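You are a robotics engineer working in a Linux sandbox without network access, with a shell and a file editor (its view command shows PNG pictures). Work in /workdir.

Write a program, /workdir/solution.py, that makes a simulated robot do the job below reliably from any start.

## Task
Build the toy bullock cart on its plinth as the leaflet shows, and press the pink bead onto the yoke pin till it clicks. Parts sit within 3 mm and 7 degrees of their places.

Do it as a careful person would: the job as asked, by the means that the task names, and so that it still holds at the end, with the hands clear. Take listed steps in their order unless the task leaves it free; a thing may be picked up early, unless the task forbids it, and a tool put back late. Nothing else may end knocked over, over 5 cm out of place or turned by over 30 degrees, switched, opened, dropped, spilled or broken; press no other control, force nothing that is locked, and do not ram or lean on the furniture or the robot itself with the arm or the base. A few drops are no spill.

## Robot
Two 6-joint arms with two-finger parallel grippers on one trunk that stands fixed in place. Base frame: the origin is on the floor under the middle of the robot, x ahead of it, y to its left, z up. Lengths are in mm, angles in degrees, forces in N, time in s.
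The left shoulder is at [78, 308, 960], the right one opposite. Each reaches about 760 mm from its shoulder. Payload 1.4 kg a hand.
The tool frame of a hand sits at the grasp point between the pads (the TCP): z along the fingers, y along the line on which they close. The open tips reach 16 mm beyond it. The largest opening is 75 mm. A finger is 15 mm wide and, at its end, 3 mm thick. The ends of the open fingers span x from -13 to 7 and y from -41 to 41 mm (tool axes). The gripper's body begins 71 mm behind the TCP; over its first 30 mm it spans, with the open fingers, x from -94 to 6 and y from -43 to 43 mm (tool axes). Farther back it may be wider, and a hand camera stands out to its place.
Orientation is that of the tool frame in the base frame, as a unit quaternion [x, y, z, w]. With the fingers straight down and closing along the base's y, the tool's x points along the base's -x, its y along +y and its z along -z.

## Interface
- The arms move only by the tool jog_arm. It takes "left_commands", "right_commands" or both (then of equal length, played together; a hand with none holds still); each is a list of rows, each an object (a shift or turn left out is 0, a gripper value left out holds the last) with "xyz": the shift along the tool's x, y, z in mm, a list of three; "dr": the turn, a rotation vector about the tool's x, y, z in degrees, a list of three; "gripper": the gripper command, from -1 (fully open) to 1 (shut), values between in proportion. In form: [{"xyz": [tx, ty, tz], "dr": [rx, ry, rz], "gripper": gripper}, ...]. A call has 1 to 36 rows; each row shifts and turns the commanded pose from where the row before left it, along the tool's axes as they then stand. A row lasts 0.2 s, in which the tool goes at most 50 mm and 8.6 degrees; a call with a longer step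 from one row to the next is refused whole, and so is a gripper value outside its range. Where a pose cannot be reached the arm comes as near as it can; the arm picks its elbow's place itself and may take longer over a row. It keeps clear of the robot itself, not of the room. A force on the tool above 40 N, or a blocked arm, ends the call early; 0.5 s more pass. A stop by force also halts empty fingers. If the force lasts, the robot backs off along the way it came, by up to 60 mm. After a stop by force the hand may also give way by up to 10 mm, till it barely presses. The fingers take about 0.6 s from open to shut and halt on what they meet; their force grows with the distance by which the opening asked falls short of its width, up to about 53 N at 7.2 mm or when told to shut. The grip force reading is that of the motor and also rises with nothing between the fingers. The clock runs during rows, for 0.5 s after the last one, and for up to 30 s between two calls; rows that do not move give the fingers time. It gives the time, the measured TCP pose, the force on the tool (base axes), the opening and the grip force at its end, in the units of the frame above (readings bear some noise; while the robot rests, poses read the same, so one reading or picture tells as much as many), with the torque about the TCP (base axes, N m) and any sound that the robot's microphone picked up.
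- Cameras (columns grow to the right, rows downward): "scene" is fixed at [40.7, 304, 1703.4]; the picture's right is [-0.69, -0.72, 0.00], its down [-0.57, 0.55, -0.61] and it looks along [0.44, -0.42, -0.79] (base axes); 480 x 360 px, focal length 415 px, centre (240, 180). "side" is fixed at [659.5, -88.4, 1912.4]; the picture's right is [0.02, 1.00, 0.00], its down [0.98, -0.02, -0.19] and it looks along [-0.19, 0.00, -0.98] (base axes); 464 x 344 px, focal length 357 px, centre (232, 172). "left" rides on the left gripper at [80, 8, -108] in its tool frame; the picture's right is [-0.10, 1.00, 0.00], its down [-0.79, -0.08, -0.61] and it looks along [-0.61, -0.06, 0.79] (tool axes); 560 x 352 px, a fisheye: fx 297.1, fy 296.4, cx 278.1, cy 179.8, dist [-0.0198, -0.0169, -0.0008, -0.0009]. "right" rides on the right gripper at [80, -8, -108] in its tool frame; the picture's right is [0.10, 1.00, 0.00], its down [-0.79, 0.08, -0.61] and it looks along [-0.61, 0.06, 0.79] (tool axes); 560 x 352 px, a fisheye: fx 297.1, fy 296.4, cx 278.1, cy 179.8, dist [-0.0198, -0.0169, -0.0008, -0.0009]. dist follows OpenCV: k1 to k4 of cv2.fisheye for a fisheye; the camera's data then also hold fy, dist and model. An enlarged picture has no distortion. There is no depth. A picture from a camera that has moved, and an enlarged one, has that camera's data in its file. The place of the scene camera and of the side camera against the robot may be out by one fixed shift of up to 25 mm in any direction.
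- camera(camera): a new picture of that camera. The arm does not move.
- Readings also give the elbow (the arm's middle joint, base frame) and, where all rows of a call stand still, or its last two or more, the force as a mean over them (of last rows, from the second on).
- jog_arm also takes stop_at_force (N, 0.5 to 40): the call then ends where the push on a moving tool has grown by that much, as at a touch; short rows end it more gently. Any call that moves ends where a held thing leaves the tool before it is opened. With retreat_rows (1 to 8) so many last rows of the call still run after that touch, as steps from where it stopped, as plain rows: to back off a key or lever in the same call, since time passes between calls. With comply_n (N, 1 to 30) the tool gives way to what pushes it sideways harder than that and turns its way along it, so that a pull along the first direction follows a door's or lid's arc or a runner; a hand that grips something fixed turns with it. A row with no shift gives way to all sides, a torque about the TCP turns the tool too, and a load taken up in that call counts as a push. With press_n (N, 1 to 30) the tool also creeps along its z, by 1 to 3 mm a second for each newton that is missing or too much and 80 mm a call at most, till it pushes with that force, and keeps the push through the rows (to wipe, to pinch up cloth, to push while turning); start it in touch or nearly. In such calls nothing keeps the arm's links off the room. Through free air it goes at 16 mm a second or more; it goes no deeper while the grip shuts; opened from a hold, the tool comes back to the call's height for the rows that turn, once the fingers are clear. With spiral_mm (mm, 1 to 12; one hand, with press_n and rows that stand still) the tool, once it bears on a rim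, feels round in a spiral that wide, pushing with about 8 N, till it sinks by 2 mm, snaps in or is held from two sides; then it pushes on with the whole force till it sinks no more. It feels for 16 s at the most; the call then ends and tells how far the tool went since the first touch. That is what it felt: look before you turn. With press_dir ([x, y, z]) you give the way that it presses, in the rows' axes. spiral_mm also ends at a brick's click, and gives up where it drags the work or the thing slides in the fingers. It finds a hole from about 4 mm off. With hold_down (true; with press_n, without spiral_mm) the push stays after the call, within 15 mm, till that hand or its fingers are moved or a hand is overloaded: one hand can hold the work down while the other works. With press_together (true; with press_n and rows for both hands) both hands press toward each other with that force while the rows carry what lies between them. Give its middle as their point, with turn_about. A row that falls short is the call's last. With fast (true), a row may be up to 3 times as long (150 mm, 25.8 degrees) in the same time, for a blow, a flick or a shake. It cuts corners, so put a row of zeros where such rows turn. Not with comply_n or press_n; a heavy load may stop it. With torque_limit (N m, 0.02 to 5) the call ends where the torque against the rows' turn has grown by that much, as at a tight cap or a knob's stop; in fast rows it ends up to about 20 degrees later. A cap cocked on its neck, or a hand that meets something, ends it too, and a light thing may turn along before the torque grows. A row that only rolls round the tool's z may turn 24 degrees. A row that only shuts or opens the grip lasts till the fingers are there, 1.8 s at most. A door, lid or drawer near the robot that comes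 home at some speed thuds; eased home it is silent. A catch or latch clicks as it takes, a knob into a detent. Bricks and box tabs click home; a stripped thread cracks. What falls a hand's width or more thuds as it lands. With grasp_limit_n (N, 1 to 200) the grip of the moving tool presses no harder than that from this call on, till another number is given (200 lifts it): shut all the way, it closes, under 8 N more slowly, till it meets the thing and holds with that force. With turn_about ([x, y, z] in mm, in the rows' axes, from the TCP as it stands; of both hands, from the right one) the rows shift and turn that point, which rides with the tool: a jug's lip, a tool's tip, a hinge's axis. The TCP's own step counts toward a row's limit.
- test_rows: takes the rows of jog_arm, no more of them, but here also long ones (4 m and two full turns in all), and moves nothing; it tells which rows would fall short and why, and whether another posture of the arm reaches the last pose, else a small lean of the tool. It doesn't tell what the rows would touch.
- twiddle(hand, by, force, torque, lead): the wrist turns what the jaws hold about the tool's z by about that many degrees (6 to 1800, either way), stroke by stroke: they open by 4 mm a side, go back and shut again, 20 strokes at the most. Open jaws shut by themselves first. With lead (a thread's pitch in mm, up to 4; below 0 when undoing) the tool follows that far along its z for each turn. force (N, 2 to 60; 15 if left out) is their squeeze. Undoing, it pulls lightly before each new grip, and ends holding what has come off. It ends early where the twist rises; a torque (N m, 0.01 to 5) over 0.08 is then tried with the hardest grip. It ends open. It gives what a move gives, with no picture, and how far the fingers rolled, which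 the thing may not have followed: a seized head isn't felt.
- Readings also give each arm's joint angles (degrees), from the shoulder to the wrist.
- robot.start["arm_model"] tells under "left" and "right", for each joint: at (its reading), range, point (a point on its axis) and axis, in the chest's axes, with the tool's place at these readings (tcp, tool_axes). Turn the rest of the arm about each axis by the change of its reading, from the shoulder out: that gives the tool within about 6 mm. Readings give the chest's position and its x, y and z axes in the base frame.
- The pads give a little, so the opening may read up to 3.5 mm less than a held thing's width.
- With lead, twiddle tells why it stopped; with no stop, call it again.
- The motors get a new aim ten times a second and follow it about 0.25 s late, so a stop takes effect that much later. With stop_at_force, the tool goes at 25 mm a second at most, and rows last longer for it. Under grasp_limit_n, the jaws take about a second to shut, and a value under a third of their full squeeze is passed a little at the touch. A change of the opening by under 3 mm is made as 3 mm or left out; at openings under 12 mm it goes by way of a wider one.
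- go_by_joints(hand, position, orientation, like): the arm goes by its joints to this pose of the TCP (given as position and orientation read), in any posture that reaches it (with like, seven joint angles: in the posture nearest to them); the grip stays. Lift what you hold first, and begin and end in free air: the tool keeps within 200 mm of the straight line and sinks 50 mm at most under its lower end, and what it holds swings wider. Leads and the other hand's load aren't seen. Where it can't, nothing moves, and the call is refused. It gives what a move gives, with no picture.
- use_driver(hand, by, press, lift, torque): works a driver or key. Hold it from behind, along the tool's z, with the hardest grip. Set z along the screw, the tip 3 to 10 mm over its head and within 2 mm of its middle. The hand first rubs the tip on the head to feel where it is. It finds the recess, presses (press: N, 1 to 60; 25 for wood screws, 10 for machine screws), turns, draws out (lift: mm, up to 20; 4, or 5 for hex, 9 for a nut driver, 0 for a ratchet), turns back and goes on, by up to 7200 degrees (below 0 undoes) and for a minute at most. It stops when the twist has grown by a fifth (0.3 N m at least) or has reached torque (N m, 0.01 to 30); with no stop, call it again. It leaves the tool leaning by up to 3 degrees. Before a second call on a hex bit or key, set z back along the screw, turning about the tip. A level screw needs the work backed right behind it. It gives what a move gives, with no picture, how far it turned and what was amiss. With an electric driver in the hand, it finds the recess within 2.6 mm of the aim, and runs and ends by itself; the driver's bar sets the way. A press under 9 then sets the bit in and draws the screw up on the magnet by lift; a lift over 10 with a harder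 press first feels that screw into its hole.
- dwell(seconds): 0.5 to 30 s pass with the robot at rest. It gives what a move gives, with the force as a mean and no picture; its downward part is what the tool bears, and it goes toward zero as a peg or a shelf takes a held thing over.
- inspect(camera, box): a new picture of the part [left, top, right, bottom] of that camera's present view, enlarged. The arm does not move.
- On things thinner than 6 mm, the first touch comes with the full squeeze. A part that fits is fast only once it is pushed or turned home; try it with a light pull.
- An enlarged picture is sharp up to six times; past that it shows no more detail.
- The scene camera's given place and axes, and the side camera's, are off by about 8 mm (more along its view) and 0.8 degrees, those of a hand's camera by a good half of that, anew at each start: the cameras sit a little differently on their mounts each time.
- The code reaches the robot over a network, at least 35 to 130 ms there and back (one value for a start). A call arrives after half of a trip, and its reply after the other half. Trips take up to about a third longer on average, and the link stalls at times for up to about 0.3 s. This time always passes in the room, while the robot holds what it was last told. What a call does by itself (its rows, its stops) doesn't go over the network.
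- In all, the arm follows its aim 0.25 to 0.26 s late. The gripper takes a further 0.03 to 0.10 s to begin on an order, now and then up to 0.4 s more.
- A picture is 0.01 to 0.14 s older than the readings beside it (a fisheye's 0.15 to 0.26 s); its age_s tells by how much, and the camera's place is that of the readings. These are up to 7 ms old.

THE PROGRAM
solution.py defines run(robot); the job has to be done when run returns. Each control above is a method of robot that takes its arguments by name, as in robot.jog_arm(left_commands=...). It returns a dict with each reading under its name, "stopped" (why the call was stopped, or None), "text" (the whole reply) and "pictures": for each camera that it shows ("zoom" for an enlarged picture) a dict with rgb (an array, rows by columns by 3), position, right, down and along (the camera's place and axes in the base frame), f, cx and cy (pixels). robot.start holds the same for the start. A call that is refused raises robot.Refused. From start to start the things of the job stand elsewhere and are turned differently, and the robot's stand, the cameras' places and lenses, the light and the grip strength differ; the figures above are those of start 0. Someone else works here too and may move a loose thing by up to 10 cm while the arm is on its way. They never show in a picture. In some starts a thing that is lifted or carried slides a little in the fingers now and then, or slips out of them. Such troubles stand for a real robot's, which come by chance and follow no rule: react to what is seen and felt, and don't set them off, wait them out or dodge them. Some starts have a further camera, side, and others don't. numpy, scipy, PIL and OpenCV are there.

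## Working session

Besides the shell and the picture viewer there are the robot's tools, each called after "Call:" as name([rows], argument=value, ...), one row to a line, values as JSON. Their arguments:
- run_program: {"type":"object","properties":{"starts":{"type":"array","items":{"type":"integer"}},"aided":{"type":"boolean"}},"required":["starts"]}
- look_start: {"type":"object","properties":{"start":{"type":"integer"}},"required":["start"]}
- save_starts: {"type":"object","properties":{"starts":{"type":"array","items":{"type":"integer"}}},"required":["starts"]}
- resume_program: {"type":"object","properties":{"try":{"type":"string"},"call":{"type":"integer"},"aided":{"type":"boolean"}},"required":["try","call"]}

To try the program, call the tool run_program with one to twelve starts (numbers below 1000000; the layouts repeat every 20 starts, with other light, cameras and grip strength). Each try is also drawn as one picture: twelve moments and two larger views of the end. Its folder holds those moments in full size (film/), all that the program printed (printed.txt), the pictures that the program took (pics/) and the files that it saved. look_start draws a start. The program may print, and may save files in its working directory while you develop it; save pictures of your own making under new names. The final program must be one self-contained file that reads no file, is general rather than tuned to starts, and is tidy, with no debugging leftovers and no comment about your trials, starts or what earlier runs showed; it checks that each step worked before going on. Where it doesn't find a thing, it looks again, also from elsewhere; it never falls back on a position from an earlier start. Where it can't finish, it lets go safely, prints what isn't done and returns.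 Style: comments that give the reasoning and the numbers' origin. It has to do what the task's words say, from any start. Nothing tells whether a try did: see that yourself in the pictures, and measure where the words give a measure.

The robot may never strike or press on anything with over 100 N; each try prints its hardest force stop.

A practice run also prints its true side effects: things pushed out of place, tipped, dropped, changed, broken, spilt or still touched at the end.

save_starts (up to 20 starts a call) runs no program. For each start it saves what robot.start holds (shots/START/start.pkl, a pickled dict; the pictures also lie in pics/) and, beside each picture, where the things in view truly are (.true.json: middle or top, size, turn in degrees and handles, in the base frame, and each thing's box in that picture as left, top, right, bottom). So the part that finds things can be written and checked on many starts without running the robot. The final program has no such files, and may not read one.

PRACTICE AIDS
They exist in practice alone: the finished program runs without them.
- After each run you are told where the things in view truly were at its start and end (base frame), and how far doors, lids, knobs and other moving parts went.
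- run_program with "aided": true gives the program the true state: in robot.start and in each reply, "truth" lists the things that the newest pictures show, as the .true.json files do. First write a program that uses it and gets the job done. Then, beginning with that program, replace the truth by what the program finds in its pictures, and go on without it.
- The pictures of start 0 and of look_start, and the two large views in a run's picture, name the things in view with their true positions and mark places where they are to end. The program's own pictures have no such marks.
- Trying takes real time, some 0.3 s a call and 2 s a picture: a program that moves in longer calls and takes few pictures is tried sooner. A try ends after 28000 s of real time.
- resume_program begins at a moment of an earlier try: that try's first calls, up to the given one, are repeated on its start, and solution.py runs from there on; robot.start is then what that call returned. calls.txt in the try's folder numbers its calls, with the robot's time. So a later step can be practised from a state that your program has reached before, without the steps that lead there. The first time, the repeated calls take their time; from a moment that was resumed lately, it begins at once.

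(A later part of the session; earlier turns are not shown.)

```bash
cd /workdir; cat /tmp/bash_jobs.1000/4bb1ce38c7bb/stdout; cat /tmp/bash_jobs.1000/4bb1ce38c7bb/stderr | tail; cat /tmp/bash_jobs.1000/4bb1ce38c7bb/rc; ps aux | grep python | head; wc -l src/*; cat /tmp/t3.py
```

```text
src/g_plan.py:203:        if makeshift not in part.kind.grasps:
src/g_plan.py:204:            part.kind.grasps[makeshift] = Grasps(part.kind, part.kind.makeshifts if makeshift else part.kind.pinches)
agent     8488  0.0  0.0   4320  2640 ?        S    12:49   0:00 grep python
   305 src/a_geometry.py
   202 src/b_parts.py
   352 src/c_sight.py
   108 src/d_search.py
   241 src/e_world.py
   368 src/f_arm.py
   319 src/g_plan.py
   278 src/h_move.py
   576 src/i_job.py
  2749 total
import sys; sys.path.insert(0,'/workdir'); sys.argv=['x']
exec(open('/workdir/dry.py').read().split("if __name__")[0])
job=Dry(9); W=job.world
for name in ('bead','linchpin'):
  part=W.named(name)[0]; goals=dict(job.steps)[name]
  for side in (0,1):
    for a in (0,20,35,50,70,90,135,250):
        R=turn(Z,a*DEG)@turn(Y,90*DEG); pts=carry(R,part.shape.points)
        loc=shift(-140-pts[:,0].max()-0.3,100,0)@R if side==0 else shift(0,-135-pts[:,1].max()-.3,0)@R
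        part.parent=None; part.local=W.settle(part.shape,W.left_tray.pose()@loc); t=time.time()
        try:
            route,hand,width,grasp=job.choose_grasp(part,None); tool=part.pose()@grasp
            g=route.room.gaps(hand_balls(tool[None],route.opening(width[None])),HAND_BALLS[:,3],8)
            print(name,side,a,'spare',route.spare,'w %.0f'%width,'skew %.0f'%(np.arcsin(abs(grasp[2,1]))/DEG),'lean %.0f'%(angle_between(tool[:3,2],-Z)/DEG),'gap',g,'tip z %.1f'%(carry(tool,16*Z)[2]-740),'%.1f s'%(time.time()-t))
        except Trouble as e: print(name,side,a,e)cat: /tmp/bash_jobs.1000/4bb1ce38c7bb/rc: No such file or directory
```

```bash
cd /workdir; cat src/g_plan.py
```

```text
# ---------------------------------------------------------------- planning grasps and ways

class Grasps:
    """All ways to hold a kind of part: tool poses in its frame (grasps, symmetric copies), widths and costs."""

    def __init__(self, kind, pinches):
        points, found = kind.shape.points, []
        for point, closing, cost in pinches:
            for side in (1, -1)[:1 if kind.round else 2]:
                across = along(side * np.array(closing), point) @ turn(X, 90 * DEG)
                x, y, z = carry(inverse(across), points).T
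                spans = abs(y[np.hypot(x, z) < (7 if cost >= BY_EDGES else 4)])
                width = 2 * spans[spans < max(15, spans.min() + 3)].max()
                near = points[abs(y) > width / 2 - 0.5]
                by_ends = kind.round and not np.any([point[:2], closing[:2]])      # then the copies go all round
                for angle, depth in itertools.product(range(0, 360, 360 if by_ends else 12), (3, 8, 11.5, 13.5)):
                    tool = across @ turn(Y, angle * DEG) @ shift(0, 0, -depth)
                    if self.fits(carry(inverse(tool), near), width) and carry(inverse(tool), kind.shape.extremes)[:, 2].min() > -62:
                        found.append((tool, width, cost + 0.8 * (depth / 11.5) ** 6, depth, cost >= BY_EDGES))
        tools, self.widths, self.costs, self.depths, self.by_edges = map(np.array, zip(*found))
        self.tools = kind.copies @ tools[:, None]

    @staticmethod
    def fits(points, width):
        """Whether fingers that close to that width meet the part nowhere but at the pinch."""
        x, y, z = points.T
        back, front, inner, outer = finger_spans(z)
        gap = abs(y) - width / 2
        return not np.any((z < 17.5) & (x > back - 1.5) & (x < front + 1.5) & (gap > inner + 0.7) & (gap < outer + 8))


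def cover_hand():
    """Balls (x, y, z, radius, finger) that cover the hand, with margins that grow away from the fingertips."""
    balls, z = [], 14.0
    while z > -70:
        back, front, _, outer = finger_spans(z)
        radius = max(2, 0.5 * outer)
        balls += [(x, side * (outer - radius), z, radius + 0.5 + 0.05 * (16 - z), side) for side in (1, -1)
                  for x in np.linspace(back + radius, front - radius, int((front - back) / radius / 1.9) + 1)]
        z -= 1.7 * radius
    balls += [(x, y, -83, 19, 0) for x in (-84, -57, -30, -3) for y in (-39, -13, 13, 39)]
    balls += [(-44, 0, z, 38, 0) for z in (-110, -135)] + [(-44, 0, -166, 54, 0)]
    balls += [(x, 0, -119, 17, 0) for x in (10, 32, 54)] + [(x, y, -114, 21, 0) for x in (72, 84) for y in (-6, 6)]
    return np.array(balls)


HAND_BALLS = cover_hand()
CHEST_FRONT, CHEST_TOP, SHOULDER, LIMB_RADIUS = 125, 965, (75, 305, 975), 55
BACK_OFF = 45       # how far from a grasp the open hand waits


def hand_balls(tools, openings):
    return carry(tools, HAND_BALLS[:, :3] + np.asarray(openings)[..., None, None] / 2 * HAND_BALLS[:, 4:] * Y)


def forearm_balls(side, joints):
    elbow, wrist = (pose[:, None, :3, 3] for pose in link_poses(side, joints)[1:3])
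    return wrist + np.linspace(0, 1, 6)[:, None] * (elbow - wrist)


def arm_balls(side, joints, openings):
    """Centres and radii of the balls of the hand and the forearm, in each of these postures."""
    return (np.hstack([hand_balls(link_poses(side, joints)[-1], openings), forearm_balls(side, joints)]),
            np.r_[HAND_BALLS[:, 3], np.full(6, LIMB_RADIUS)])


class Room:
    """Tells how far an arm stays from the things on the table, from the table and from the robot's chest."""

    FAR = 30

    def __init__(self, world, without=None):
        things = [thing for thing in world.scenery if isinstance(thing, Thing) and not thing.rides_on(without)]
        self.world, self.without = world, without
        self.points = np.vstack([np.zeros((1, 3))] + [carry(thing.pose(), thing.shape.points) for thing in things])
        # The larger a ball, the thinner the cloud of points that will do for it.
        self.trees = [cKDTree(self.points[np.unique(self.points // size @ (1, 1e4, 1e8), return_index=True)[1]], balanced_tree=False)
                      for size in (1, 3, 8)]

    def gaps(self, centres, radii, far=FAR):
        x, y, z = np.moveaxis(centres, -1, 0)
        gaps = np.min([z - self.world.ground(centres, (self.without, self.world.bed)), np.maximum(x - CHEST_FRONT, z - CHEST_TOP),
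                       np.sqrt((x - SHOULDER[0]) ** 2 + (abs(y) - SHOULDER[1]) ** 2 + (z - SHOULDER[2]) ** 2) - LIMB_RADIUS], 0)
        gaps, classes = np.minimum((gaps - radii).min(1), far), np.digitize(radii, (8, 25))
        for size in np.unique(classes)[::-1]:
            these, clear = classes == size, gaps > -5
            distances = self.trees[size].query(centres[clear][:, these], distance_upper_bound=radii[these].max() + far)[0]
            gaps[clear] = np.minimum(gaps[clear], (distances - radii[these]).min(1))
        return gaps

    def arm_gaps(self, hand, joints, openings):
        return self.gaps(*arm_balls(hand.side, joints, openings))

    def crowding(self, tools, openings, lift, graze=1.5, exact=True):
        """The cost of tight room for the hand at each of these poses: the open hand comes or goes along its z, the part
        along the lift. The arm is soft, so it may graze things by a little. If not exact, only the ground counts."""
        centres, radii = hand_balls(tools, openings), HAND_BALLS[:, 3]
        back, costs = -BACK_OFF * tools[:, None, :3, 2], np.zeros(len(tools))
        for move, weight, few in ((0 * back, 4, 1), (0.3 * back, 1, 3), (back, 1, 5), (0 * back + lift, 1, 3))[:4 if exact else 1]:
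            keep, these = np.isfinite(costs), (radii > 10) | (np.arange(len(radii)) % few == 0)
            moved = centres[keep][:, these] + move[keep]
            gaps = self.gaps(moved, radii[these], 8) if exact else (moved[..., 2] - self.world.ground(moved) - radii[these]).min(1, initial=8)
            costs[keep] += np.where(gaps > -graze, weight * (np.exp(-gaps / 3) - np.exp(-8 / 3)), np.inf)
        return costs

    def costs(self, hands, tools, openings, station, **options):
        """The cost, by hand and pose, of taking or leaving a part with the tool at these poses."""
        costs = np.array([awkwardness(hand, tools, station.lift(), station.upright) for hand in hands])
        for hand, own in zip(hands, costs):
            these = np.flatnonzero(np.isfinite(own))
            own[these[self.gaps(forearm_balls(hand.side, hand.joints_for(tools[these])), np.full(6, LIMB_RADIUS), 1) < 0]] = np.inf
        these = np.isfinite(costs).any(0)
        costs[:, these] += self.crowding(tools[these], openings[these], station.lift(), **options)
        return costs


def awkwardness(hand, tools, lift, upright):
    """The cost of the tool's lean, and of the arm's postures as it comes to each of these poses and leaves it."""
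    lifts, costs = np.broadcast_to(lift, tools.shape[:-2] + (3,)), strain(hand.joints_for(tools))
    these = np.isfinite(costs) & (tools[..., 2, 2] < 0.1)
    tools, costs[~these] = tools[these], np.inf
    ends = strain(hand.joints_for(np.array([tools @ shift(-BACK_OFF * Z), shift(lifts[these]) @ tools])))
    costs[these] = np.maximum(costs[these], ends.max(0)) + upright * (angle_between(tools[:, :3, 2], -Z) / (45 * DEG)) ** 2
    return costs


def outside_cart(points):
    """How far points (in the plinth's frame) lie outside the plinth and the lanes along which the wheels come."""
    flat = points[..., :2]
    return np.minimum((abs(flat) - PLINTH_HALF).max(-1), (abs(flat - (BED_X, 0)) - (22, 105)).max(-1))


class Station:
    """A pose in which a part rests: on the ground (no base), or fitted to a base along its own z, that deep.
    The tips are the points of the part that go in first; unless given, the end of a peg. It goes in askew by the
    pose so named; upright tells how much it matters that the tool is."""

    def __init__(self, base, local, depth=0.0, tips=None, play=0.4, askew=np.eye(4), upright=1):
        self.base, self.local, self.depth, self.play, self.askew, self.upright = base, local, depth, play, askew, upright
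        self.tips = np.array([-depth * Z] if tips is None else tips, float)

    def pose(self):
        return self.local if self.base is None else self.base.pose() @ self.local

    def way_out(self):
        return Z if self.base is None else self.pose()[:3, 2]

    def mouths(self):
        """Where the tips are as they first touch."""
        return carry(self.pose(), self.tips + self.depth * Z)

    def lift(self):
        return (self.depth + 22) * self.way_out()

    def copy_for(self, part):
        """The symmetric copy of this pose that the part is nearest to."""
        poses = inverse(self.pose() @ part.kind.copies) @ part.pose()
        return part.kind.copies[np.argmax(np.trace(poses, axis1=1, axis2=2))]

    def misfit(self, part):
        """The part's pose relative to its place."""
        return inverse(self.pose()) @ part.pose() @ inverse(self.copy_for(part))

    def miss(self, part):
        """Where its tips are, from their places and along the station's axes."""
        return carry(self.misfit(part), self.tips) - self.tips

    def tilt(self, part, wanted=np.eye(4)):
        misfit = inverse(wanted) @ self.misfit(part)
        return angle_between(misfit[:3, 2], Z) if part.kind.round else np.linalg.norm(rotvec(misfit))

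    def holds(self, part):
        """Whether the part sits here, with some margin to the 3 mm and 7 degrees that are allowed."""
        if part.name == 'bead':     # loose, it sits only 2 mm higher
            return not part.must_click
        miss = self.miss(part)
        return abs(miss[:, 2]).max() < 2.3 and np.linalg.norm(miss[:, :2], axis=1).max() < 2.2 + self.play and self.tilt(part) < 6 * DEG

    def engages(self, part):
        """Whether the part has at least begun to go in."""
        miss = self.miss(part)
        return (np.all((miss[:, 2] > -4) & (miss[:, 2] < self.depth - 3)) and self.tilt(part) < 14 * DEG
                and np.linalg.norm(miss[:, :2], axis=1).max() < 2.6 + self.play)

    def assume(self, part, height, doubt):
        """Takes the part to be in here, that high (give or take the doubt) and turned about its axis as it was."""
        misfit, axis = self.misfit(part), abs(self.local[:3, 2])
        local = self.local @ shift(height * Z) @ turn(Z, np.arctan2(misfit[1, 0], misfit[0, 0])) @ self.copy_for(part)
        tilt = min(2.5, 150 * self.play / part.shape.reach)
        part.put(self.base, local, tilt + axis * (4 if part.kind.round else 0.5), self.play + axis * (doubt - self.play))


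class Route:
    """The cheapest way to bring a part to one of its goals, if need be by putting it down and taking it anew."""

    REGRASP = 7

    def __init__(self, world, hands, part, goals, spare, makeshift=False):
        self.world, self.hands, self.part, self.goals, self.spare = world, hands, part, goals, spare
        self.room, self.pivot = Room(world, part), None       # the point of the tool about which a part pinched aslant rolls
        if makeshift not in part.kind.grasps:
            part.kind.grasps[makeshift] = Grasps(part.kind, part.kind.makeshifts if makeshift else part.kind.pinches)
        if goals is None:       # anywhere out of the way
            spots = self.spots(part.kind.steady_turns)
            self.goals = goals = spots[::len(spots) // 17 + 1]
            if not goals:
                raise Trouble(f'there is no room to put the {part.name} down')
        self.grasps, self.stations = part.kind.grasps[makeshift], list(goals)
        self.tables, self.exact = [self.table(goal, True).min(-1) for goal in goals], set(range(len(goals)))

    def opening(self, width, station=None):
        """Fingers that leave a fitted part open less than those that come for a loose one."""
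        return np.clip(width + (5 if station in self.goals and station.depth else self.spare), 13, OPEN)

    def table(self, station, exact):
        """Costs by hand, grasp and symmetric copy."""
        tools, shape = (station.pose() @ self.grasps.tools).reshape(-1, 4, 4), self.grasps.tools.shape[:2]
        openings = self.opening(np.repeat(self.grasps.widths, shape[1]), station)
        return self.room.costs(self.hands, tools, openings, station, exact=exact).reshape(2, *shape) + self.grasps.costs[:, None] / 2

    def spots(self, turns):
        """Free, level places within easy reach, with the part turned in these ways; and the free holes made for it."""
        world, shape, cell = self.world, self.part.shape, 5
        if self.part.large:
            return [Station(None, pose) for pose in world.plinth_stops]
        grid = np.stack(np.meshgrid(np.arange(150, 800, cell), np.arange(-750, 750, cell), 0.0, indexing='ij'), -1)[:, :, 0]
        grid[..., 2] = levels = world.ground(grid)
        clear = world.on_table(grid, (22, 45)) & (levels == cv2.erode(levels, None))
        for pose in world.plinth.pose(), world.plinth_place:
            clear &= outside_cart(carry(inverse(pose), grid)) > 8

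        def cells(points):
            return tuple(np.moveaxis(np.clip(np.round((points - grid[0, 0])[..., :2] / cell), 0, np.array(levels.shape) - 1), -1, 0).astype(int))

        points = self.room.trees[1].data
        clear[cells(points[points[:, 2] > levels[cells(points)] + 3])] = False
        room = cell * cv2.distanceTransform(np.uint8(clear), cv2.DIST_L2, 5)
        places, turns = grid[::2, ::2][room[::2, ::2] > 8], turns @ shift(-shape.middle)
        handy = abs(np.hypot(places[:, 0] - 60, abs(places[:, 1]) - 300) - 420)
        places, handy = places[handy < 200], handy[handy < 200]
        outlines = carry(turns, shape.points[(steps(40, 1) * len(shape.points)).astype(int)])
        free = np.array([room[cells(places[:, None] + outline)].min(1) for outline in outlines])
        worth = np.where(free.max(0) > 8, np.minimum(free, 50).mean(0) - 0.2 * handy, -np.inf)
        stations = [Station(tray, pose, -shape.points[:, 2].min()) for tray, pose in self.part.homes
                    if self.part not in world.racked
                    and self.room.trees[0].query(carry(tray.pose() @ pose, 20 * Z))[0] > 14]
        for side in (1, 1, 1, -1, -1, -1, -1, 0, 0):        # some for each hand, some between them
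            here = np.where(side * places[:, 1] > 0 if side else abs(places[:, 1]) < 220, worth, -np.inf)
            if here.max(initial=-np.inf) > -np.inf:
                best = here.argmax()
                worth[np.linalg.norm(places - places[best], axis=1) < 70] = -np.inf
                stations += [Station(None, pose) for pose in world.settle(shape, shift(places[best]) @ turns[free[:, best] > 8])]
        return stations

    def best(self, first_costs):
        """The number of the best next station and the whole cost, given what it costs to get to each station."""
        totals = first_costs(True)
        if totals[:len(self.goals)].min() < self.REGRASP + 2:
            return totals[:len(self.goals)].argmin(), totals[:len(self.goals)].min()
        if len(self.stations) == len(self.goals):
            self.stations += self.spots(self.part.kind.steady_turns)
            self.tables += [self.table(station, False).min(-1) for station in self.stations[len(self.goals):]]
        while True:
            tables = np.array(self.tables)
            to_go = np.where(np.arange(len(tables)) < len(self.goals), 0, np.inf)
            for _ in range(3):
                holding = (tables + to_go[:, None, None]).min(0)
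                to_go = np.minimum(to_go, (tables + holding).min((1, 2)) + self.REGRASP)
            totals = first_costs(False) + to_go
            chain = [totals.argmin()]
            while chain[-1] >= len(self.goals) and len(chain) < 4:
                chain.append(np.argmin((tables[chain[-1]] + tables).min((1, 2)) + to_go + np.isin(range(len(tables)), chain) * 99))
            if self.exact.issuperset(chain) or totals.min() == np.inf:
                return chain[0], totals.min()
            for number in set(chain) - self.exact:
                self.tables[number] = self.table(self.stations[number], True).min(-1)
                self.exact.add(number)

    def pick(self, station):
        """How tight the room is, the hand, the grasp's width and its tool pose (in the part's frame) to take the part.
        A grasp that has been used before has evidently not done the job, so others are preferred."""
        table = self.table(station, True)
        for hand, grasp in self.part.grips:
            changes = inverse(grasp) @ self.grasps.tools
            distances = np.linalg.norm(changes[..., :3, 3], axis=-1) / 12 + np.linalg.norm(changes[..., :3, :3] - np.eye(3), axis=(2, 3))
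            table[self.hands.index(hand)] += 3 * np.exp(-distances.min(1, keepdims=True) / 0.6)
        number, cost = self.best(lambda _: (table.min(-1) + np.array(self.tables)).min((1, 2)))
        if cost == np.inf:
            return None
        hand, grasp, copy = np.unravel_index(np.argmin(table + self.tables[number][..., None]), table.shape)
        self.cost, self.next = cost, self.stations[number]  # DEV
        self.pivot = self.grasps.depths[grasp] * Z if self.grasps.by_edges[grasp] else None
        width, tool = self.grasps.widths[grasp], self.grasps.tools[grasp, copy]
        tightness = self.room.crowding(station.pose() @ tool[None], self.opening(width[None], station), station.lift())[0]
        return tightness, self.hands[hand], width, tool

    def put(self, hand):
        """The next station for the part as it really sits in the hand, and the symmetric copy to go for."""
        tools, known, self.room = self.part.kind.copies @ inverse(self.part.local), {}, Room(self.world, self.part)

        def costs(number):
            station, exact = self.stations[number], number in self.exact
            if (number, exact) not in known:
                openings = np.full(len(tools), self.opening(hand.width + 1, station))
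                known[number, exact] = self.room.costs([hand], station.pose() @ tools, openings, station, graze=4, exact=exact)[0]
            return known[number, exact]

        number, cost = self.best(lambda _: np.array([costs(number).min() for number in range(len(self.stations))]))
        if cost < np.inf:
            return self.stations[number], self.part.kind.copies[costs(number).argmin()]
        # It is held so awkwardly that it can only be let go just above a free place, however it may then fall.
        for station in self.spots(turn(Z, np.arange(-60, 61, 30) * DEG) @ frame(self.part.pose()[:3, :3])):
            for height in (0, 6, 14) * (not station.depth):
                tool = shift(height * Z) @ station.pose() @ inverse(self.part.local)
                if self.room.costs([hand], tool[None], np.array([hand.width + 8]), station, graze=4)[0, 0] < np.inf:
                    return Station(None, shift(height * Z) @ station.pose()), np.eye(4)
        raise Trouble(f'there is no place for the {self.part.name} as it is held')
```

```bash
cd /workdir; kill -- -$(cat /tmp/bash_jobs.1000/4bb1ce38c7bb/pid); cat /tmp/bash_jobs.1000/4bb1ce38c7bb/stdout; cat src/i_job.py
```

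```text
src/g_plan.py:203:        if makeshift not in part.kind.grasps:
src/g_plan.py:204:            part.kind.grasps[makeshift] = Grasps(part.kind, part.kind.makeshifts if makeshift else part.kind.pinches)


# ---------------------------------------------------------------- picking and fitting

def near_fingers(hand, part):
    """Points that a picture of the part at the fingertips has to hold."""
    points, tips = carry(part.pose(), part.shape.extremes), carry(hand.pose(), 10 * Z)
    return np.vstack([points[np.linalg.norm(points - tips, axis=1) < 110], around(tips, 45)])


class Fitting:
    """One go at fitting a held part, while the camera of its hand and that of the other hand watch from two sides."""

    def __init__(self, fitter, hand, station, copy):
        self.fitter, self.hand, self.station, self.copy = fitter, hand, station, copy
        self.part, self.watcher, self.sights, self.pressed = hand.held, None, [], False

    def tool(self, gap):
        """The tool's pose with the part's tips that far before the mouths."""
        station = self.station
        return shift((station.depth + gap) * station.way_out()) @ station.pose() @ station.askew @ self.copy @ inverse(self.part.local)

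    def tips(self):
        return carry(self.part.local @ inverse(self.copy), self.station.tips)

    def height(self):
        return self.station.miss(self.part)[:, 2].max()

    def gap(self):
        return self.station.miss(self.part)[:, 2].min() - self.station.depth

    def inside(self):
        """Whether the part is in so far that it would stay. It is then never pulled out again: if it is tilted,
        it locks in its hole and takes the cart along."""
        miss = self.station.miss(self.part)
        return self.pressed or (-8 < self.height() < 0.58 * self.station.depth
                                and np.linalg.norm(miss[:, :2], axis=1).max() < 4 + self.station.play)

    def doubt(self):
        """The covariance of the tips against their base, along the station's axes."""
        axes = self.station.pose()[:3, :3]
        return np.mean([axes.T @ self.part.doubt(self.station.base, mouth) @ axes for mouth in self.station.mouths()], 0)

    def doubt_across(self):
        return np.sqrt(np.linalg.eigvalsh(self.doubt()[:2, :2])[-1])

    def scene(self):
        """What the pictures have to hold: the part, and enough of the base to tell where the mouths are."""
        middle, base = self.station.mouths().mean(0), self.station.base
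        points = carry(base.pose(), base.shape.points[::5])
        return np.vstack([points[np.linalg.norm(points - middle, axis=1) < 100], around(middle, 45), near_fingers(self.hand, self.part)])

    def watch(self, *cameras):
        """Looks through these cameras, or through both."""
        seen, base = {}, self.station.base
        for camera in cameras or [self.hand.camera] + [self.watcher] * (self.watcher is not None):
            before = self.station.miss(self.part)  # DEV
            for thing, support in self.fitter.look(camera, self.scene(), self.part, base).support.items():
                seen[thing] = max(support, seen.get(thing, 0))
            log('   miss', self.station.miss(self.part).round(2).tolist(), 'was', before.round(1).tolist(), (rotvec(self.station.misfit(self.part)) / DEG).round(1), 'sd', np.sqrt(np.diag(self.doubt())).round(2))
        for thing in base, self.part:
            if not cameras and seen.get(thing, 1) < World.FAIR - 0.05:
                thing.checked = thing is self.hand.held
                raise Trouble(f'the {thing.name} is not where it should be')

    def post_watcher(self):
        """Brings the other camera to where it will tell most about the tips, once they are just before the mouths."""
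        fitter, world, hand, station = self.fitter, self.fitter.world, self.hand, self.station
        things, real, home = [self.part, station.base, *hand.fingers], world.remember(), self.tool(-station.depth)

        def judge(camera):
            world.foresee(camera.preview(points), things)
            return 14 * self.doubt_across() + 4 * np.sqrt(self.doubt()[2, 2])

        postures = [joints for joints in hand.joints_for(np.array([self.tool(6), home, home @ shift(-BACK_OFF * Z)]))
                    if np.all(np.isfinite(joints))] + [hand.joints]
        hand.stand(postures[0], hand.width)
        hand.wander(10)
        points = self.scene()
        world.foresee(hand.camera.preview(points), things)
        ranked = fitter.rank_views([fitter.other(hand)], station.mouths().mean(0) + 5 * station.way_out(), (240, 310, 390, 480), 32,
                                   judge, self.sights, postures)
        world.restore(real)
        camera = fitter.take_view(ranked, self.sights)
        log('   views', len(ranked), [(round(r[0], 1), r[3].round(2).tolist()) for r in ranked[:3]], 'took', camera and self.sights[-1].round(2))
        if camera is not None:
            self.watcher = camera
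            self.watch(camera)

    def approach(self):
        self.fitter.travel(self.hand, self.hand.joints_for(self.tool(25)))
        self.part.loosen(1, 0.3)
        self.watch(self.hand.camera)
        self.post_watcher()

    def line_up(self, aside):
        """Brings the tips before the mouths, till a look finds no more than a small correction to be made."""
        hand, station = self.hand, self.station
        for count in range(7):
            if self.gap() > 17 or station.tilt(self.part, station.askew) > (2.2 + 0.7 * count) * DEG:
                hand.slide(self.tool(13), pace=0.3)     # with all joints at work it may stray by 4 mm
                hand.trim(self.tips(), station.mouths() + aside, 1.5, station.way_out(), 7)
            else:
                moved = hand.trim(self.tips(), station.mouths() + aside, 0.6, station.way_out(), 5)
                if moved < 2.5:
                    return
                if moved == np.inf:
                    self.back_out()
            self.watch()
            if self.doubt_across() > 0.65 and len(self.sights) < 2:
                self.post_watcher()
        raise Trouble(f'the {self.part.name} can not be lined up')

    def back_out(self):
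        hand, way, gap = self.hand, self.station.way_out(), self.gap()
        if gap < -3:
            hand.withdraw((9 - gap) * way, 0.2)
        else:       # by one joint, so that the others keep their aim
            hand.go([hand.led_on(self.tips(), way, max(7 - gap, 4))], 0.2, free=False)
        self.fitter.shaken(hand)

    def wiggle(self, force, sideways):
        """Pushes the part in lightly, with a growing push all round and a twist to and fro."""
        axes, angles = self.station.pose()[:3, :3], np.arange(18) * 60 * DEG
        sizes = np.linspace(0.45, 1, len(angles)) * sideways
        sizes[[0, -1]] = 0
        pushes = np.c_[sizes * np.cos(angles), sizes * np.sin(angles), np.full(len(angles), -force)]
        twists = np.outer(100 * sizes * np.sin(0.75 * angles) * (not self.part.kind.round), Z)
        self.hand.bear(self.tips().mean(0), np.c_[pushes @ axes.T, twists @ axes.T])
        log('   wiggled', self.station.miss(self.part).round(2).tolist())

    def enter(self):
        """Gets the tips into the mouths. After two misses the pictures are taken to be a little off, and it aims aside."""
        hand, station = self.hand, self.station
        for misses, offset in enumerate([(0, 0), (0, 0), (0, 1), (0, -1), (1, 0), (-1, 0)]):
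            aside = 1.2 * station.pose()[:3, :2] @ np.linalg.eigh(self.doubt()[:2, :2])[1] @ offset
            self.line_up(aside)
            hand.stab(self.tips(), station.mouths() + aside, station.way_out(), min(station.depth + 2, 11))
            log('   stabbed', station.miss(self.part).round(2).tolist(), 'lag', ((hand.aim - hand.joints) / DEG).round(1))
            if self.height() > station.depth - 0.55 * min(station.depth, 11):       # held up on the rim: it feels about
                self.wiggle(1.2, 2.6 if self.part.name == 'bullock' else 1.7)
            self.fitter.shaken(hand, pushed=True)
            if self.gap() < -2:
                self.watch()
                if station.engages(self.part) or self.inside():
                    return
            self.back_out()
            self.watch()
            if misses % 2 == 0:
                self.post_watcher()
        raise Trouble(f'the {self.part.name} does not go in')

    def seat(self):
        """Takes a part that has begun to go in home, or so near that its weight does the rest."""
        hand, station = self.hand, self.station
        falls = station.way_out()[2]
        for count, force in enumerate((0, 0, 2, 3.5)[int(falls > 0.5) + int(self.height() < 3.5):]):
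            if station.miss(self.part)[:, 2].mean() < 1.5 + falls * (0.8 + 0.5 * count) + 2 * self.part.must_click:
                break
            if force:       # the arm gives by about 4 mm a newton
                self.wiggle(force + min(self.height(), 8) / 4, 0.7 + force / 2)
            else:
                hand.slide(*[self.tool(self.gap() + 3)] * count, self.tool(-station.depth - 2), pace=GENTLY, free=False)
                log('   slid', station.miss(self.part).round(2).tolist(), 'lag', ((hand.aim - hand.joints) / DEG).round(1))
            self.fitter.shaken(hand, pushed=True)
            self.watch()
        if not self.inside():
            raise Trouble(f'the {self.part.name} does not go home')

    def press_home(self):
        """Presses ever harder, within the 6 to 30 N that push fits need, till there is a click."""
        hand, self.pressed = self.hand, True
        for force in (11, 16, 20, 24, 29, 34):
            if self.part.must_click:
                hand.bear(self.tips()[0], [np.r_[-force * self.station.way_out(), 0, 0, 0]])
                log('   pressed', force, self.station.miss(self.part).round(2).tolist(), self.part.must_click)
        hand.relax()
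        self.fitter.shaken(hand)
        if self.part.must_click:
            raise Trouble(f'the {self.part.name} does not click')

    def let_go(self):
        station, part, height = self.station, self.part, max(self.height(), 0)
        self.fitter.release(self.hand, station.base)
        self.fitter.shaken(self.hand)
        fall = height * station.way_out()[2] / 2
        station.assume(part, height - fall, 1 + fall)
        self.watch()
        part.checked = station.engages(part) if part.must_click else station.holds(part)
        if not part.checked:
            raise Trouble(f'the {part.name} does not sit right')

    def run(self, begun=False):
        """Fits the part, or only takes it home if it has begun to go in. From the side the wrist is too soft
        to press; a part that has to click is then left on its pin, to be taken anew from above."""
        log('fit', self.part.name, 'at', self.station.pose()[:3, 3].round(), 'z', self.tool(0)[:3, 2].round(2), 'q', (self.hand.joints_for(self.tool(0)) / DEG).round())
        if not begun:
            self.approach()
        try:
            if not begun:
                self.enter()
            elif not self.part.must_click:
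                self.post_watcher()
            if self.part.must_click and (begun or angle_between(self.hand.pose()[:3, 2], -Z) < 25 * DEG):
                self.press_home()
            else:
                self.seat()
        except Trouble:
            if self.hand.held is not None and self.inside():
                self.let_go()
            elif self.hand.held is not None:
                self.hand.withdraw(max(20 - self.gap(), 10) * self.station.way_out(), 0.2)
                self.fitter.shaken(self.hand)
            raise
        self.let_go()


class Fitter(Robot):
    """Takes parts from where they lie to where they are wanted."""

    def __init__(self, robot):
        super().__init__(robot)
        self.fitted = {}        # station: part

    def shaken(self, hand, pushed=False):
        """After a touch, the hand may have bent, the part slid in it and the plinth shifted. While it is pushed on,
        the bed rocks on its posts by up to 7 degrees."""
        hand.wander(30)
        if hand.held is not None:
            hand.held.loosen(1.5, 0.5)
        self.world.plinth.jolt(0.6)
        for station, part in self.fitted.items():
            station.assume(part, np.clip(station.misfit(part)[2, 3], 0, 3) if part.name == 'wheel' else 0, 0.5)
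        if self.world.bed in self.fitted.values():
            self.world.bed.loosen(np.array([3.5 if pushed else 1, 0, 0]), 0, about=np.zeros(3))

    def choose_grasp(self, part, goals):
        """The route, hand, width and grasp. Where room is tight, the fingers open less, or take the part to a better
        place first."""
        rest, options = Station(None, part.pose(), 0 if part.parent is None else 12), []
        for spare, makeshift, drawback in ((14, False, 0), (8, False, 1.5), (9, True, 3.5))[:2 + (len(part.kind.makeshifts) > 0)]:
            if all(cost > 2 + drawback for cost, _ in options):
                route = Route(self.world, self.hands, part, None if makeshift else goals, spare, makeshift)
                choice = route.pick(rest)
                options += [(choice[0] + drawback, (route, *choice[1:]))] if choice else []
        if not options:
            part.checked = False
            raise Trouble(f'there is no way to take the {part.name} to its place')
        log('   tightness', [round(option[0], 1) for option in options])
        return min(options, key=lambda option: option[0])[1]

    def reach_for(self, part, goals):
        """Chooses a grasp that leads to one of the goals, and brings the open hand before it."""
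        for _ in range(4):
            self.locate(part)
            route, hand, width, grasp = self.choose_grasp(part, goals)
            tool = part.pose() @ grasp
            log('pick', part.name, hand.name, 'cost %.1f' % route.cost, 'direct' if route.next in route.goals else 'via', 'w %.1f' % width, 'at', tool[:3, 3].round(), 'z', tool[:3, 2].round(2), 'grasp', grasp[:3, 3].round(), 'q', (hand.joints_for(tool) / DEG).round())
            self.travel(hand, hand.joints_for(tool @ shift(-BACK_OFF * Z)), route.opening(width))
            part.jolt(0.5)
            if self.spot(hand.camera, part, np.vstack([near_fingers(hand, part), around(tool[:3, 3], 50)])):
                copies = part.kind.copies @ grasp
                changes = inverse(tool) @ part.pose() @ copies
                best = np.argmax(np.trace(changes, axis1=1, axis2=2))
                if np.linalg.norm(changes[best, :3, 3]) < 16 and np.linalg.norm(rotvec(changes[best])) < 12 * DEG:
                    return hand, route, width, copies[best]
            elif part.parent is not None:
                part.parent.checked = False
        raise Trouble(f'the {part.name} does not stay where it is seen')

    def grasp(self, part, goals):
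        """Grasps a part in a way that leads to one of its goals. Returns the hand and the route."""
        hand, route, width, grasp = self.reach_for(part, goals)
< truncated lines 276-314 >
... turn(part.local[:3, 0], roll) @ shift(-pivot) @ part.local
            part.loosen(3, sliding)
            tries.append((self.read(picture, part).support.get(part, 0), world.remember()))
            log('   roll', round(roll / DEG), 'of', round(tilt / DEG), round(tries[-1][0], 2), 'left', round(np.arctan2(part.local[1, 2], part.local[1, 1]) / DEG, 1))
            world.restore(before)
        world.restore(max(tries, key=lambda one: one[0])[1])

    def put_down(self, hand, station, copy):
        part = hand.held

        def tool(gap):
            return shift(gap * Z) @ station.pose() @ copy @ inverse(part.local)

        log('put', part.name, 'at', station.pose()[:3, 3].round(), 'up', station.pose()[:3, 2].round(2), 'z', tool(0)[:3, 2].round(2))
        self.travel(hand, hand.joints_for(tool(25)))
        self.look(hand.camera, around(part.middle(), min(part.shape.reach + 80, 150)), part)
        hand.slide(tool(7), tool(-2), pace=(0.3, GENTLY), free=False)
        self.release(hand, None)
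        part.put(None, self.world.settle(part.shape, station.pose() @ copy), 0.1, 0.1)
        part.jolt(1.5)
        self.spot(hand.camera, part, around(part.middle(), min(part.shape.reach + 40, 150)))

    def release(self, hand, base):
        """Opens the fingers as far as there is room for, and draws them back."""
        part, hand.held = hand.held, None
        part.hand_over(base)
        openings = np.clip(hand.width + np.array([20, 14, 9]), 13, OPEN)
        gaps = Room(self.world, part).arm_gaps(hand, np.tile(hand.joints, (3, 1)), openings)
        hand.grip(openings[np.argmax(np.minimum(gaps, 2.5))])
        hand.withdraw(-BACK_OFF * hand.pose()[:3, 2])

    def bring(self, part, goals):
        """Takes a part to one of the goals, if need be by way of other places, and returns that goal.
        With no goals, any place that is out of the way will do."""
        for _ in range(5):
            if part.parent in self.hands:
                hand, route = part.parent, Route(self.world, self.hands, part, goals, 14)
            else:
                begun = [goal for goal in goals or [] if goal.depth and part in self.world.scenery and goal.engages(part)]
                hand, route = self.grasp(part, begun or goals)
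                if begun and (part.must_click or begun[0].engages(part)):
                    Fitting(self, hand, begun[0], begun[0].copy_for(part)).run(begun=True)
                    return begun[0]
                hand.slide(shift(35 * Z) @ hand.pose(), pace=0.3, free=False)
                if route.pivot is not None and not part.kind.round:
                    self.see_roll(hand, route.pivot)
            station, copy = route.put(hand)
            if station.depth:
                Fitting(self, hand, station, copy).run()
            else:
                self.put_down(hand, station, copy)
            if goals is None or (station in goals and not part.must_click):
                return station
        raise Trouble(f'the {part.name} got no nearer to its place')


# ---------------------------------------------------------------- the job

def leaflet_steps(world):
    """The parts in the leaflet's order, each with its places."""
    plinth, bed, sides = world.plinth, world.bed, (1, -1)

    def pair(x):
        return [(x, 0, 0), (-x, 0, 0)]

    def on_deck(xs, ys):
        return [Station(bed, shift(x, y, DECK), 9) for x in xs for y in ys]

    stakes = np.multiply(STAKE_Y, sides)
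    return [('bullock', [Station(plinth, shift(POCKET_X, side * POCKET_Y, POCKET_FLOOR), SLAB - POCKET_FLOOR, pair(34), 0.7)
                         for side in sides]),
            ('bed', [Station(plinth, shift(BED_X, 0, POST_TOP), 8.7, pair(PEG_X))]),
            # A hub that scrapes along the top of the axle catches in the cross hole, so the wheel leans outward as it comes.
            ('wheel', [Station(bed, along(side * Y, (0, side * (BOLSTER + HUB + 0.5), AXLE_Z)), 40, [-HUB * Z], 1.3,
                               shift(-0.7 * side, 0, -HUB) @ turn(Y, -5 * DEG * side) @ shift(HUB * Z)) for side in sides]),
            ('linchpin', [Station(bed, shift(0, side * PIN_Y, AXLE_Z + 4.87), 11) for side in sides]),
            ('driver', on_deck([RIDER_X], [0])),
            ('churn', on_deck([-RIDER_X], [0])),
            ('yellow stake', on_deck([0], stakes)),
            ('red stake', on_deck([STAKE_X, -STAKE_X], stakes)),
            ('rail', [Station(bed, shift(0, y, DECK + STAKE_TOP), 12.2, pair(STAKE_X)) for y in stakes]),
            ('yoke', [Station(bed, shift(YOKE_X, 0, POLE_TOP) @ turn(Z, 90 * DEG), 16.6, pair(20))]),
            ('bead', [Station(bed, shift(YOKE_X, 0, 15), 10, [(0, 0, 0)])])]


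class Job(Fitter):
    PATIENCE = 7        # tries at one step
    # While the second of each pair is in its place, the first can't have left its own.
    HELD_BY = {'bed': 'wheel', 'wheel': 'linchpin', 'yellow stake': 'rail', 'red stake': 'rail', 'yoke': 'bead'}

    def __init__(self, robot):
        super().__init__(robot)
        self.steps, self.plinth_ready, self.failures = leaflet_steps(self.world), False, collections.Counter()
        for name, stations in self.steps:
            for part in self.world.named(name):
                part.seats = [(station.base, station.local) for station in stations]

    def loose_parts(self):
        return [part for part in self.world.parts if part not in self.world.racked]

    def survey(self):
        world = self.world
        self.search([world.left_tray, world.right_tray, world.plinth] + self.loose_parts())
        for thing in [world.left_tray, world.right_tray] + self.loose_parts() + [world.plinth]:
            self.locate(thing)

    def plinth_places(self):
        """The plinth's own pose, and others near the table's edge in which it is clear of the trays. Each has a cost:
        for the move, for tight room, and for loose parts that would have to be cleared away."""
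        world, yaws = self.world, turn(Z, np.arange(-180, 180, 5) * DEG)
        x, y, k = (grid.ravel() for grid in np.meshgrid((0, 12, 25, 45), np.arange(-180, 240, 5), np.arange(len(yaws))))
        edge = world.table.shape.points[:, 0].min() + abs(yaws[k, 0, :2]) @ PLINTH_HALF
        poses = world.table.pose() @ shift(np.c_[edge + x, y, 0 * x]) @ yaws[k]
        rims = np.vstack([carry(thing.pose(), thing.shape.points[::3]) for thing in (world.left_tray, world.right_tray)])
        gaps = outside_cart(carry(inverse(poses), rims[abs(rims[:, 2] - TABLE_TOP - 8) < 4])).min(1)
        costs = 3 + 12 * np.exp(-gaps / 6)
        order = np.argsort(costs + x / 15)
        order = order[gaps[order] > 4]
        order = order[np.unique((k // 3 + 100 * (y // 30))[order], return_index=True)[1]]      # the best of each neighbourhood
        poses, costs = np.vstack([world.plinth.pose()[None], poses[order]]), np.r_[0, costs[order]]
        for part in self.loose_parts():
            costs += 3 * (outside_cart(carry(inverse(poses) @ part.pose(), part.shape.extremes)).min(1) < 14)
        return poses, costs

    def choose_plinth_place(self):
        """The plinth is loose, and mostly stands where the arms reach it only at full stretch. This imagines the whole
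        job done at each of its places, and returns the one where that is easiest; None if that is where it stands."""
        world, hands = self.world, self.hands
        places, costs = self.plinth_places()
        world.plinth_stops, real = places[1::len(places) // 40 + 1], world.remember()
        work = [(world.plinth, Station(None, world.plinth.pose()))] + [
            pair for name, stations in self.steps for pair in zip(world.named(name), stations)]
        picks = [Route(world, hands, part, [], 14).table(Station(None, part.pose(), 12), True).min(-1) for part, _ in work]
        world.scenery = [world.plinth]
        for (part, station), pick in zip(work, picks):
            route = Route(world, hands, part, [], 5)
            tools, copies = (station.pose() @ route.grasps.tools).reshape(-1, 4, 4), route.grasps.tools.shape[1]
            tools, grasps = tools[tools[:, 2, 2] < 0.1], np.flatnonzero(tools[:, 2, 2] < 0.1) // copies
            crowding = route.room.crowding(tools, route.opening(route.grasps.widths[grasps], station), station.lift())
            moves, best = places @ inverse(world.plinth.pose()), np.full(len(places), 25.0)
            for hand, own in zip(hands, pick):
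                # A loose part can be put down and taken anew in any other way.
                anew = np.inf if part in world.racked else Route.REGRASP + (3 if np.isfinite(own).any() else 12)
                totals = crowding + route.grasps.costs[grasps] / 2 + np.minimum(own[grasps], anew)
                order = np.argsort(totals)[:np.sum(totals < 25)]
                order = order[np.unique(np.round(3 * tools[order, :3, 1:3]), axis=0, return_index=True)[1]]     # one for each direction
                best = np.minimum(best, (totals[order] + awkwardness(hand, moves[:, None] @ tools[order], (
                    moves[:, :3, :3] @ station.lift())[:, None], station.upright)).min(1, initial=np.inf))
            best[0] *= part is not world.plinth
            costs += best + best ** 2 / 20      # one hard step is worse than several that are a little awkward
            if part is not world.plinth:
                part.parent, part.local = station.base, station.local
                world.scenery.append(part)
        world.restore(real)
        log('plinth to', places[costs.argmin()][:3, 3].round(), (rotvec(places[costs.argmin()]) / DEG).round(), 'cost %.0f stay %.0f of %d' % (costs.min(), costs[0], len(costs)))
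        return places[costs.argmin()] if costs.argmin() else None

    def place_plinth(self):
        world = self.world
        self.survey()
        place = self.choose_plinth_place()
        world.plinth_place = world.plinth.pose() if place is None else place
        for part in self.loose_parts():
            if outside_cart(carry(inverse(world.plinth_place) @ part.pose(), part.shape.extremes)).min() < 14:
                self.bring(part, None)
        if place is not None:
            self.bring(world.plinth, [Station(None, place)])
        self.plinth_ready = True

    def add_part(self, name, stations):
        free = [station for station in stations if station not in self.fitted]
        parts = [part for part in self.world.named(name) if part not in self.fitted.values()]
        # What is in hand or half fitted comes first; of racked parts the nearest, which frees the way to the others.
        # After repeated failures another one has its turn.
        parts.sort(key=lambda part: (part.parent not in self.hands + [free[0].base], len(part.grips) // 3, part.middle()[0]))
        part = parts[0]
        self.locate(free[0].base)
        self.locate(part)
        there = [station for station in free if part.parent not in self.hands and station.holds(part)]
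        station = there[0] if there else self.bring(part, free)
        part.hand_over(station.base)
        self.fitted[station] = part

    def audit(self):
        """Looks the cart over from near by. A part that two views fail to show in its place, and none does, counts as
        loose again. Returns whether there is no such part."""
        world, unsure, misses, sights = self.world, dict(self.fitted), collections.Counter(), []
        self.locate(world.plinth)
        while unsure and len(sights) < 5:
            parts = list(unsure.values())
            points = np.vstack([around(part.middle(), min(part.shape.reach, 60) + 20) for part in parts])
            camera = self.view(parts, points, (250, 320), 42, sights)
            if camera is None:
                break
            self.shaken(camera.hand)
            for station, part in unsure.items():
                station.assume(part, 0.5, 1.5)
            support = self.look(camera, points, world.plinth, *parts).support
            for station, part in list(unsure.items()):
                if support.get(part, 0) > part.good - 0.1 and station.holds(part):
                    del unsure[station]
                elif part in support:
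                    log('   unsure', part.name, round(support[part], 2), station.miss(part).round(1).tolist(), round(station.tilt(part) / DEG))
                    misses[part] += 1
        firm = {part.name for station, part in self.fitted.items() if station not in unsure}
        amiss = {station: part for station, part in unsure.items() if misses[part] > 1 and self.HELD_BY.get(part.name) not in firm}
        for station, part in amiss.items():
            log('TROUBLE', 'audit', part.name)
            part.checked = False
            del self.fitted[station]
        return not amiss

    def free_hands(self, let_go):
        """Gets both hands into free air; a held part is put down if so wanted."""
        for hand in self.hands:
            if hand.held is not None:
                hand.withdraw(15 * Z)
                hand.held.jolt(1)
            elif Room(self.world).arm_gaps(hand, hand.joints[None], [hand.width])[0] < 8:
                hand.grip(np.clip(hand.width + 9, 13, OPEN))
                hand.withdraw(-BACK_OFF * hand.pose()[:3, 2])
        for hand in self.hands:
            if hand.held is not None and let_go:
                self.bring(hand.held, None)

    def next_step(self):
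        if not self.plinth_ready:
            return 'plinth', self.place_plinth
        for name, stations in self.steps:
            if not all(station in self.fitted for station in stations):
                return name, lambda: self.add_part(name, stations)
        return 'check', self.audit

    def build(self):
        """Does the first step that isn't done, till the finished cart has passed its check. After every second failure
        the part is taken anew, and the cart is checked."""
        failed = False
        while True:
            name, step = self.next_step()
            try:
                if failed:
                    failed, anew = False, self.failures[name] % 2 == 0
                    self.free_hands(anew)
                    if anew and self.fitted and not self.audit():
                        continue
                checkpoint(self)
                passed = step()
                if passed:
                    return
                if name == 'check':
                    raise Trouble('not all parts are seen in their places')
                self.failures[name] = max(0, self.failures[name] - 2)
            except (Trouble, ValueError) as trouble:        # the latter from a picture with next to nothing in it
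                log('TROUBLE', trouble if isinstance(trouble, Trouble) else __import__('traceback').format_exc())
                self.failures[name], failed = self.failures[name] + 1, True
                if self.failures[name] >= self.PATIENCE:
                    raise Trouble(trouble)


def log(*words):
    print(*words)


def checkpoint(job):
    pass
```

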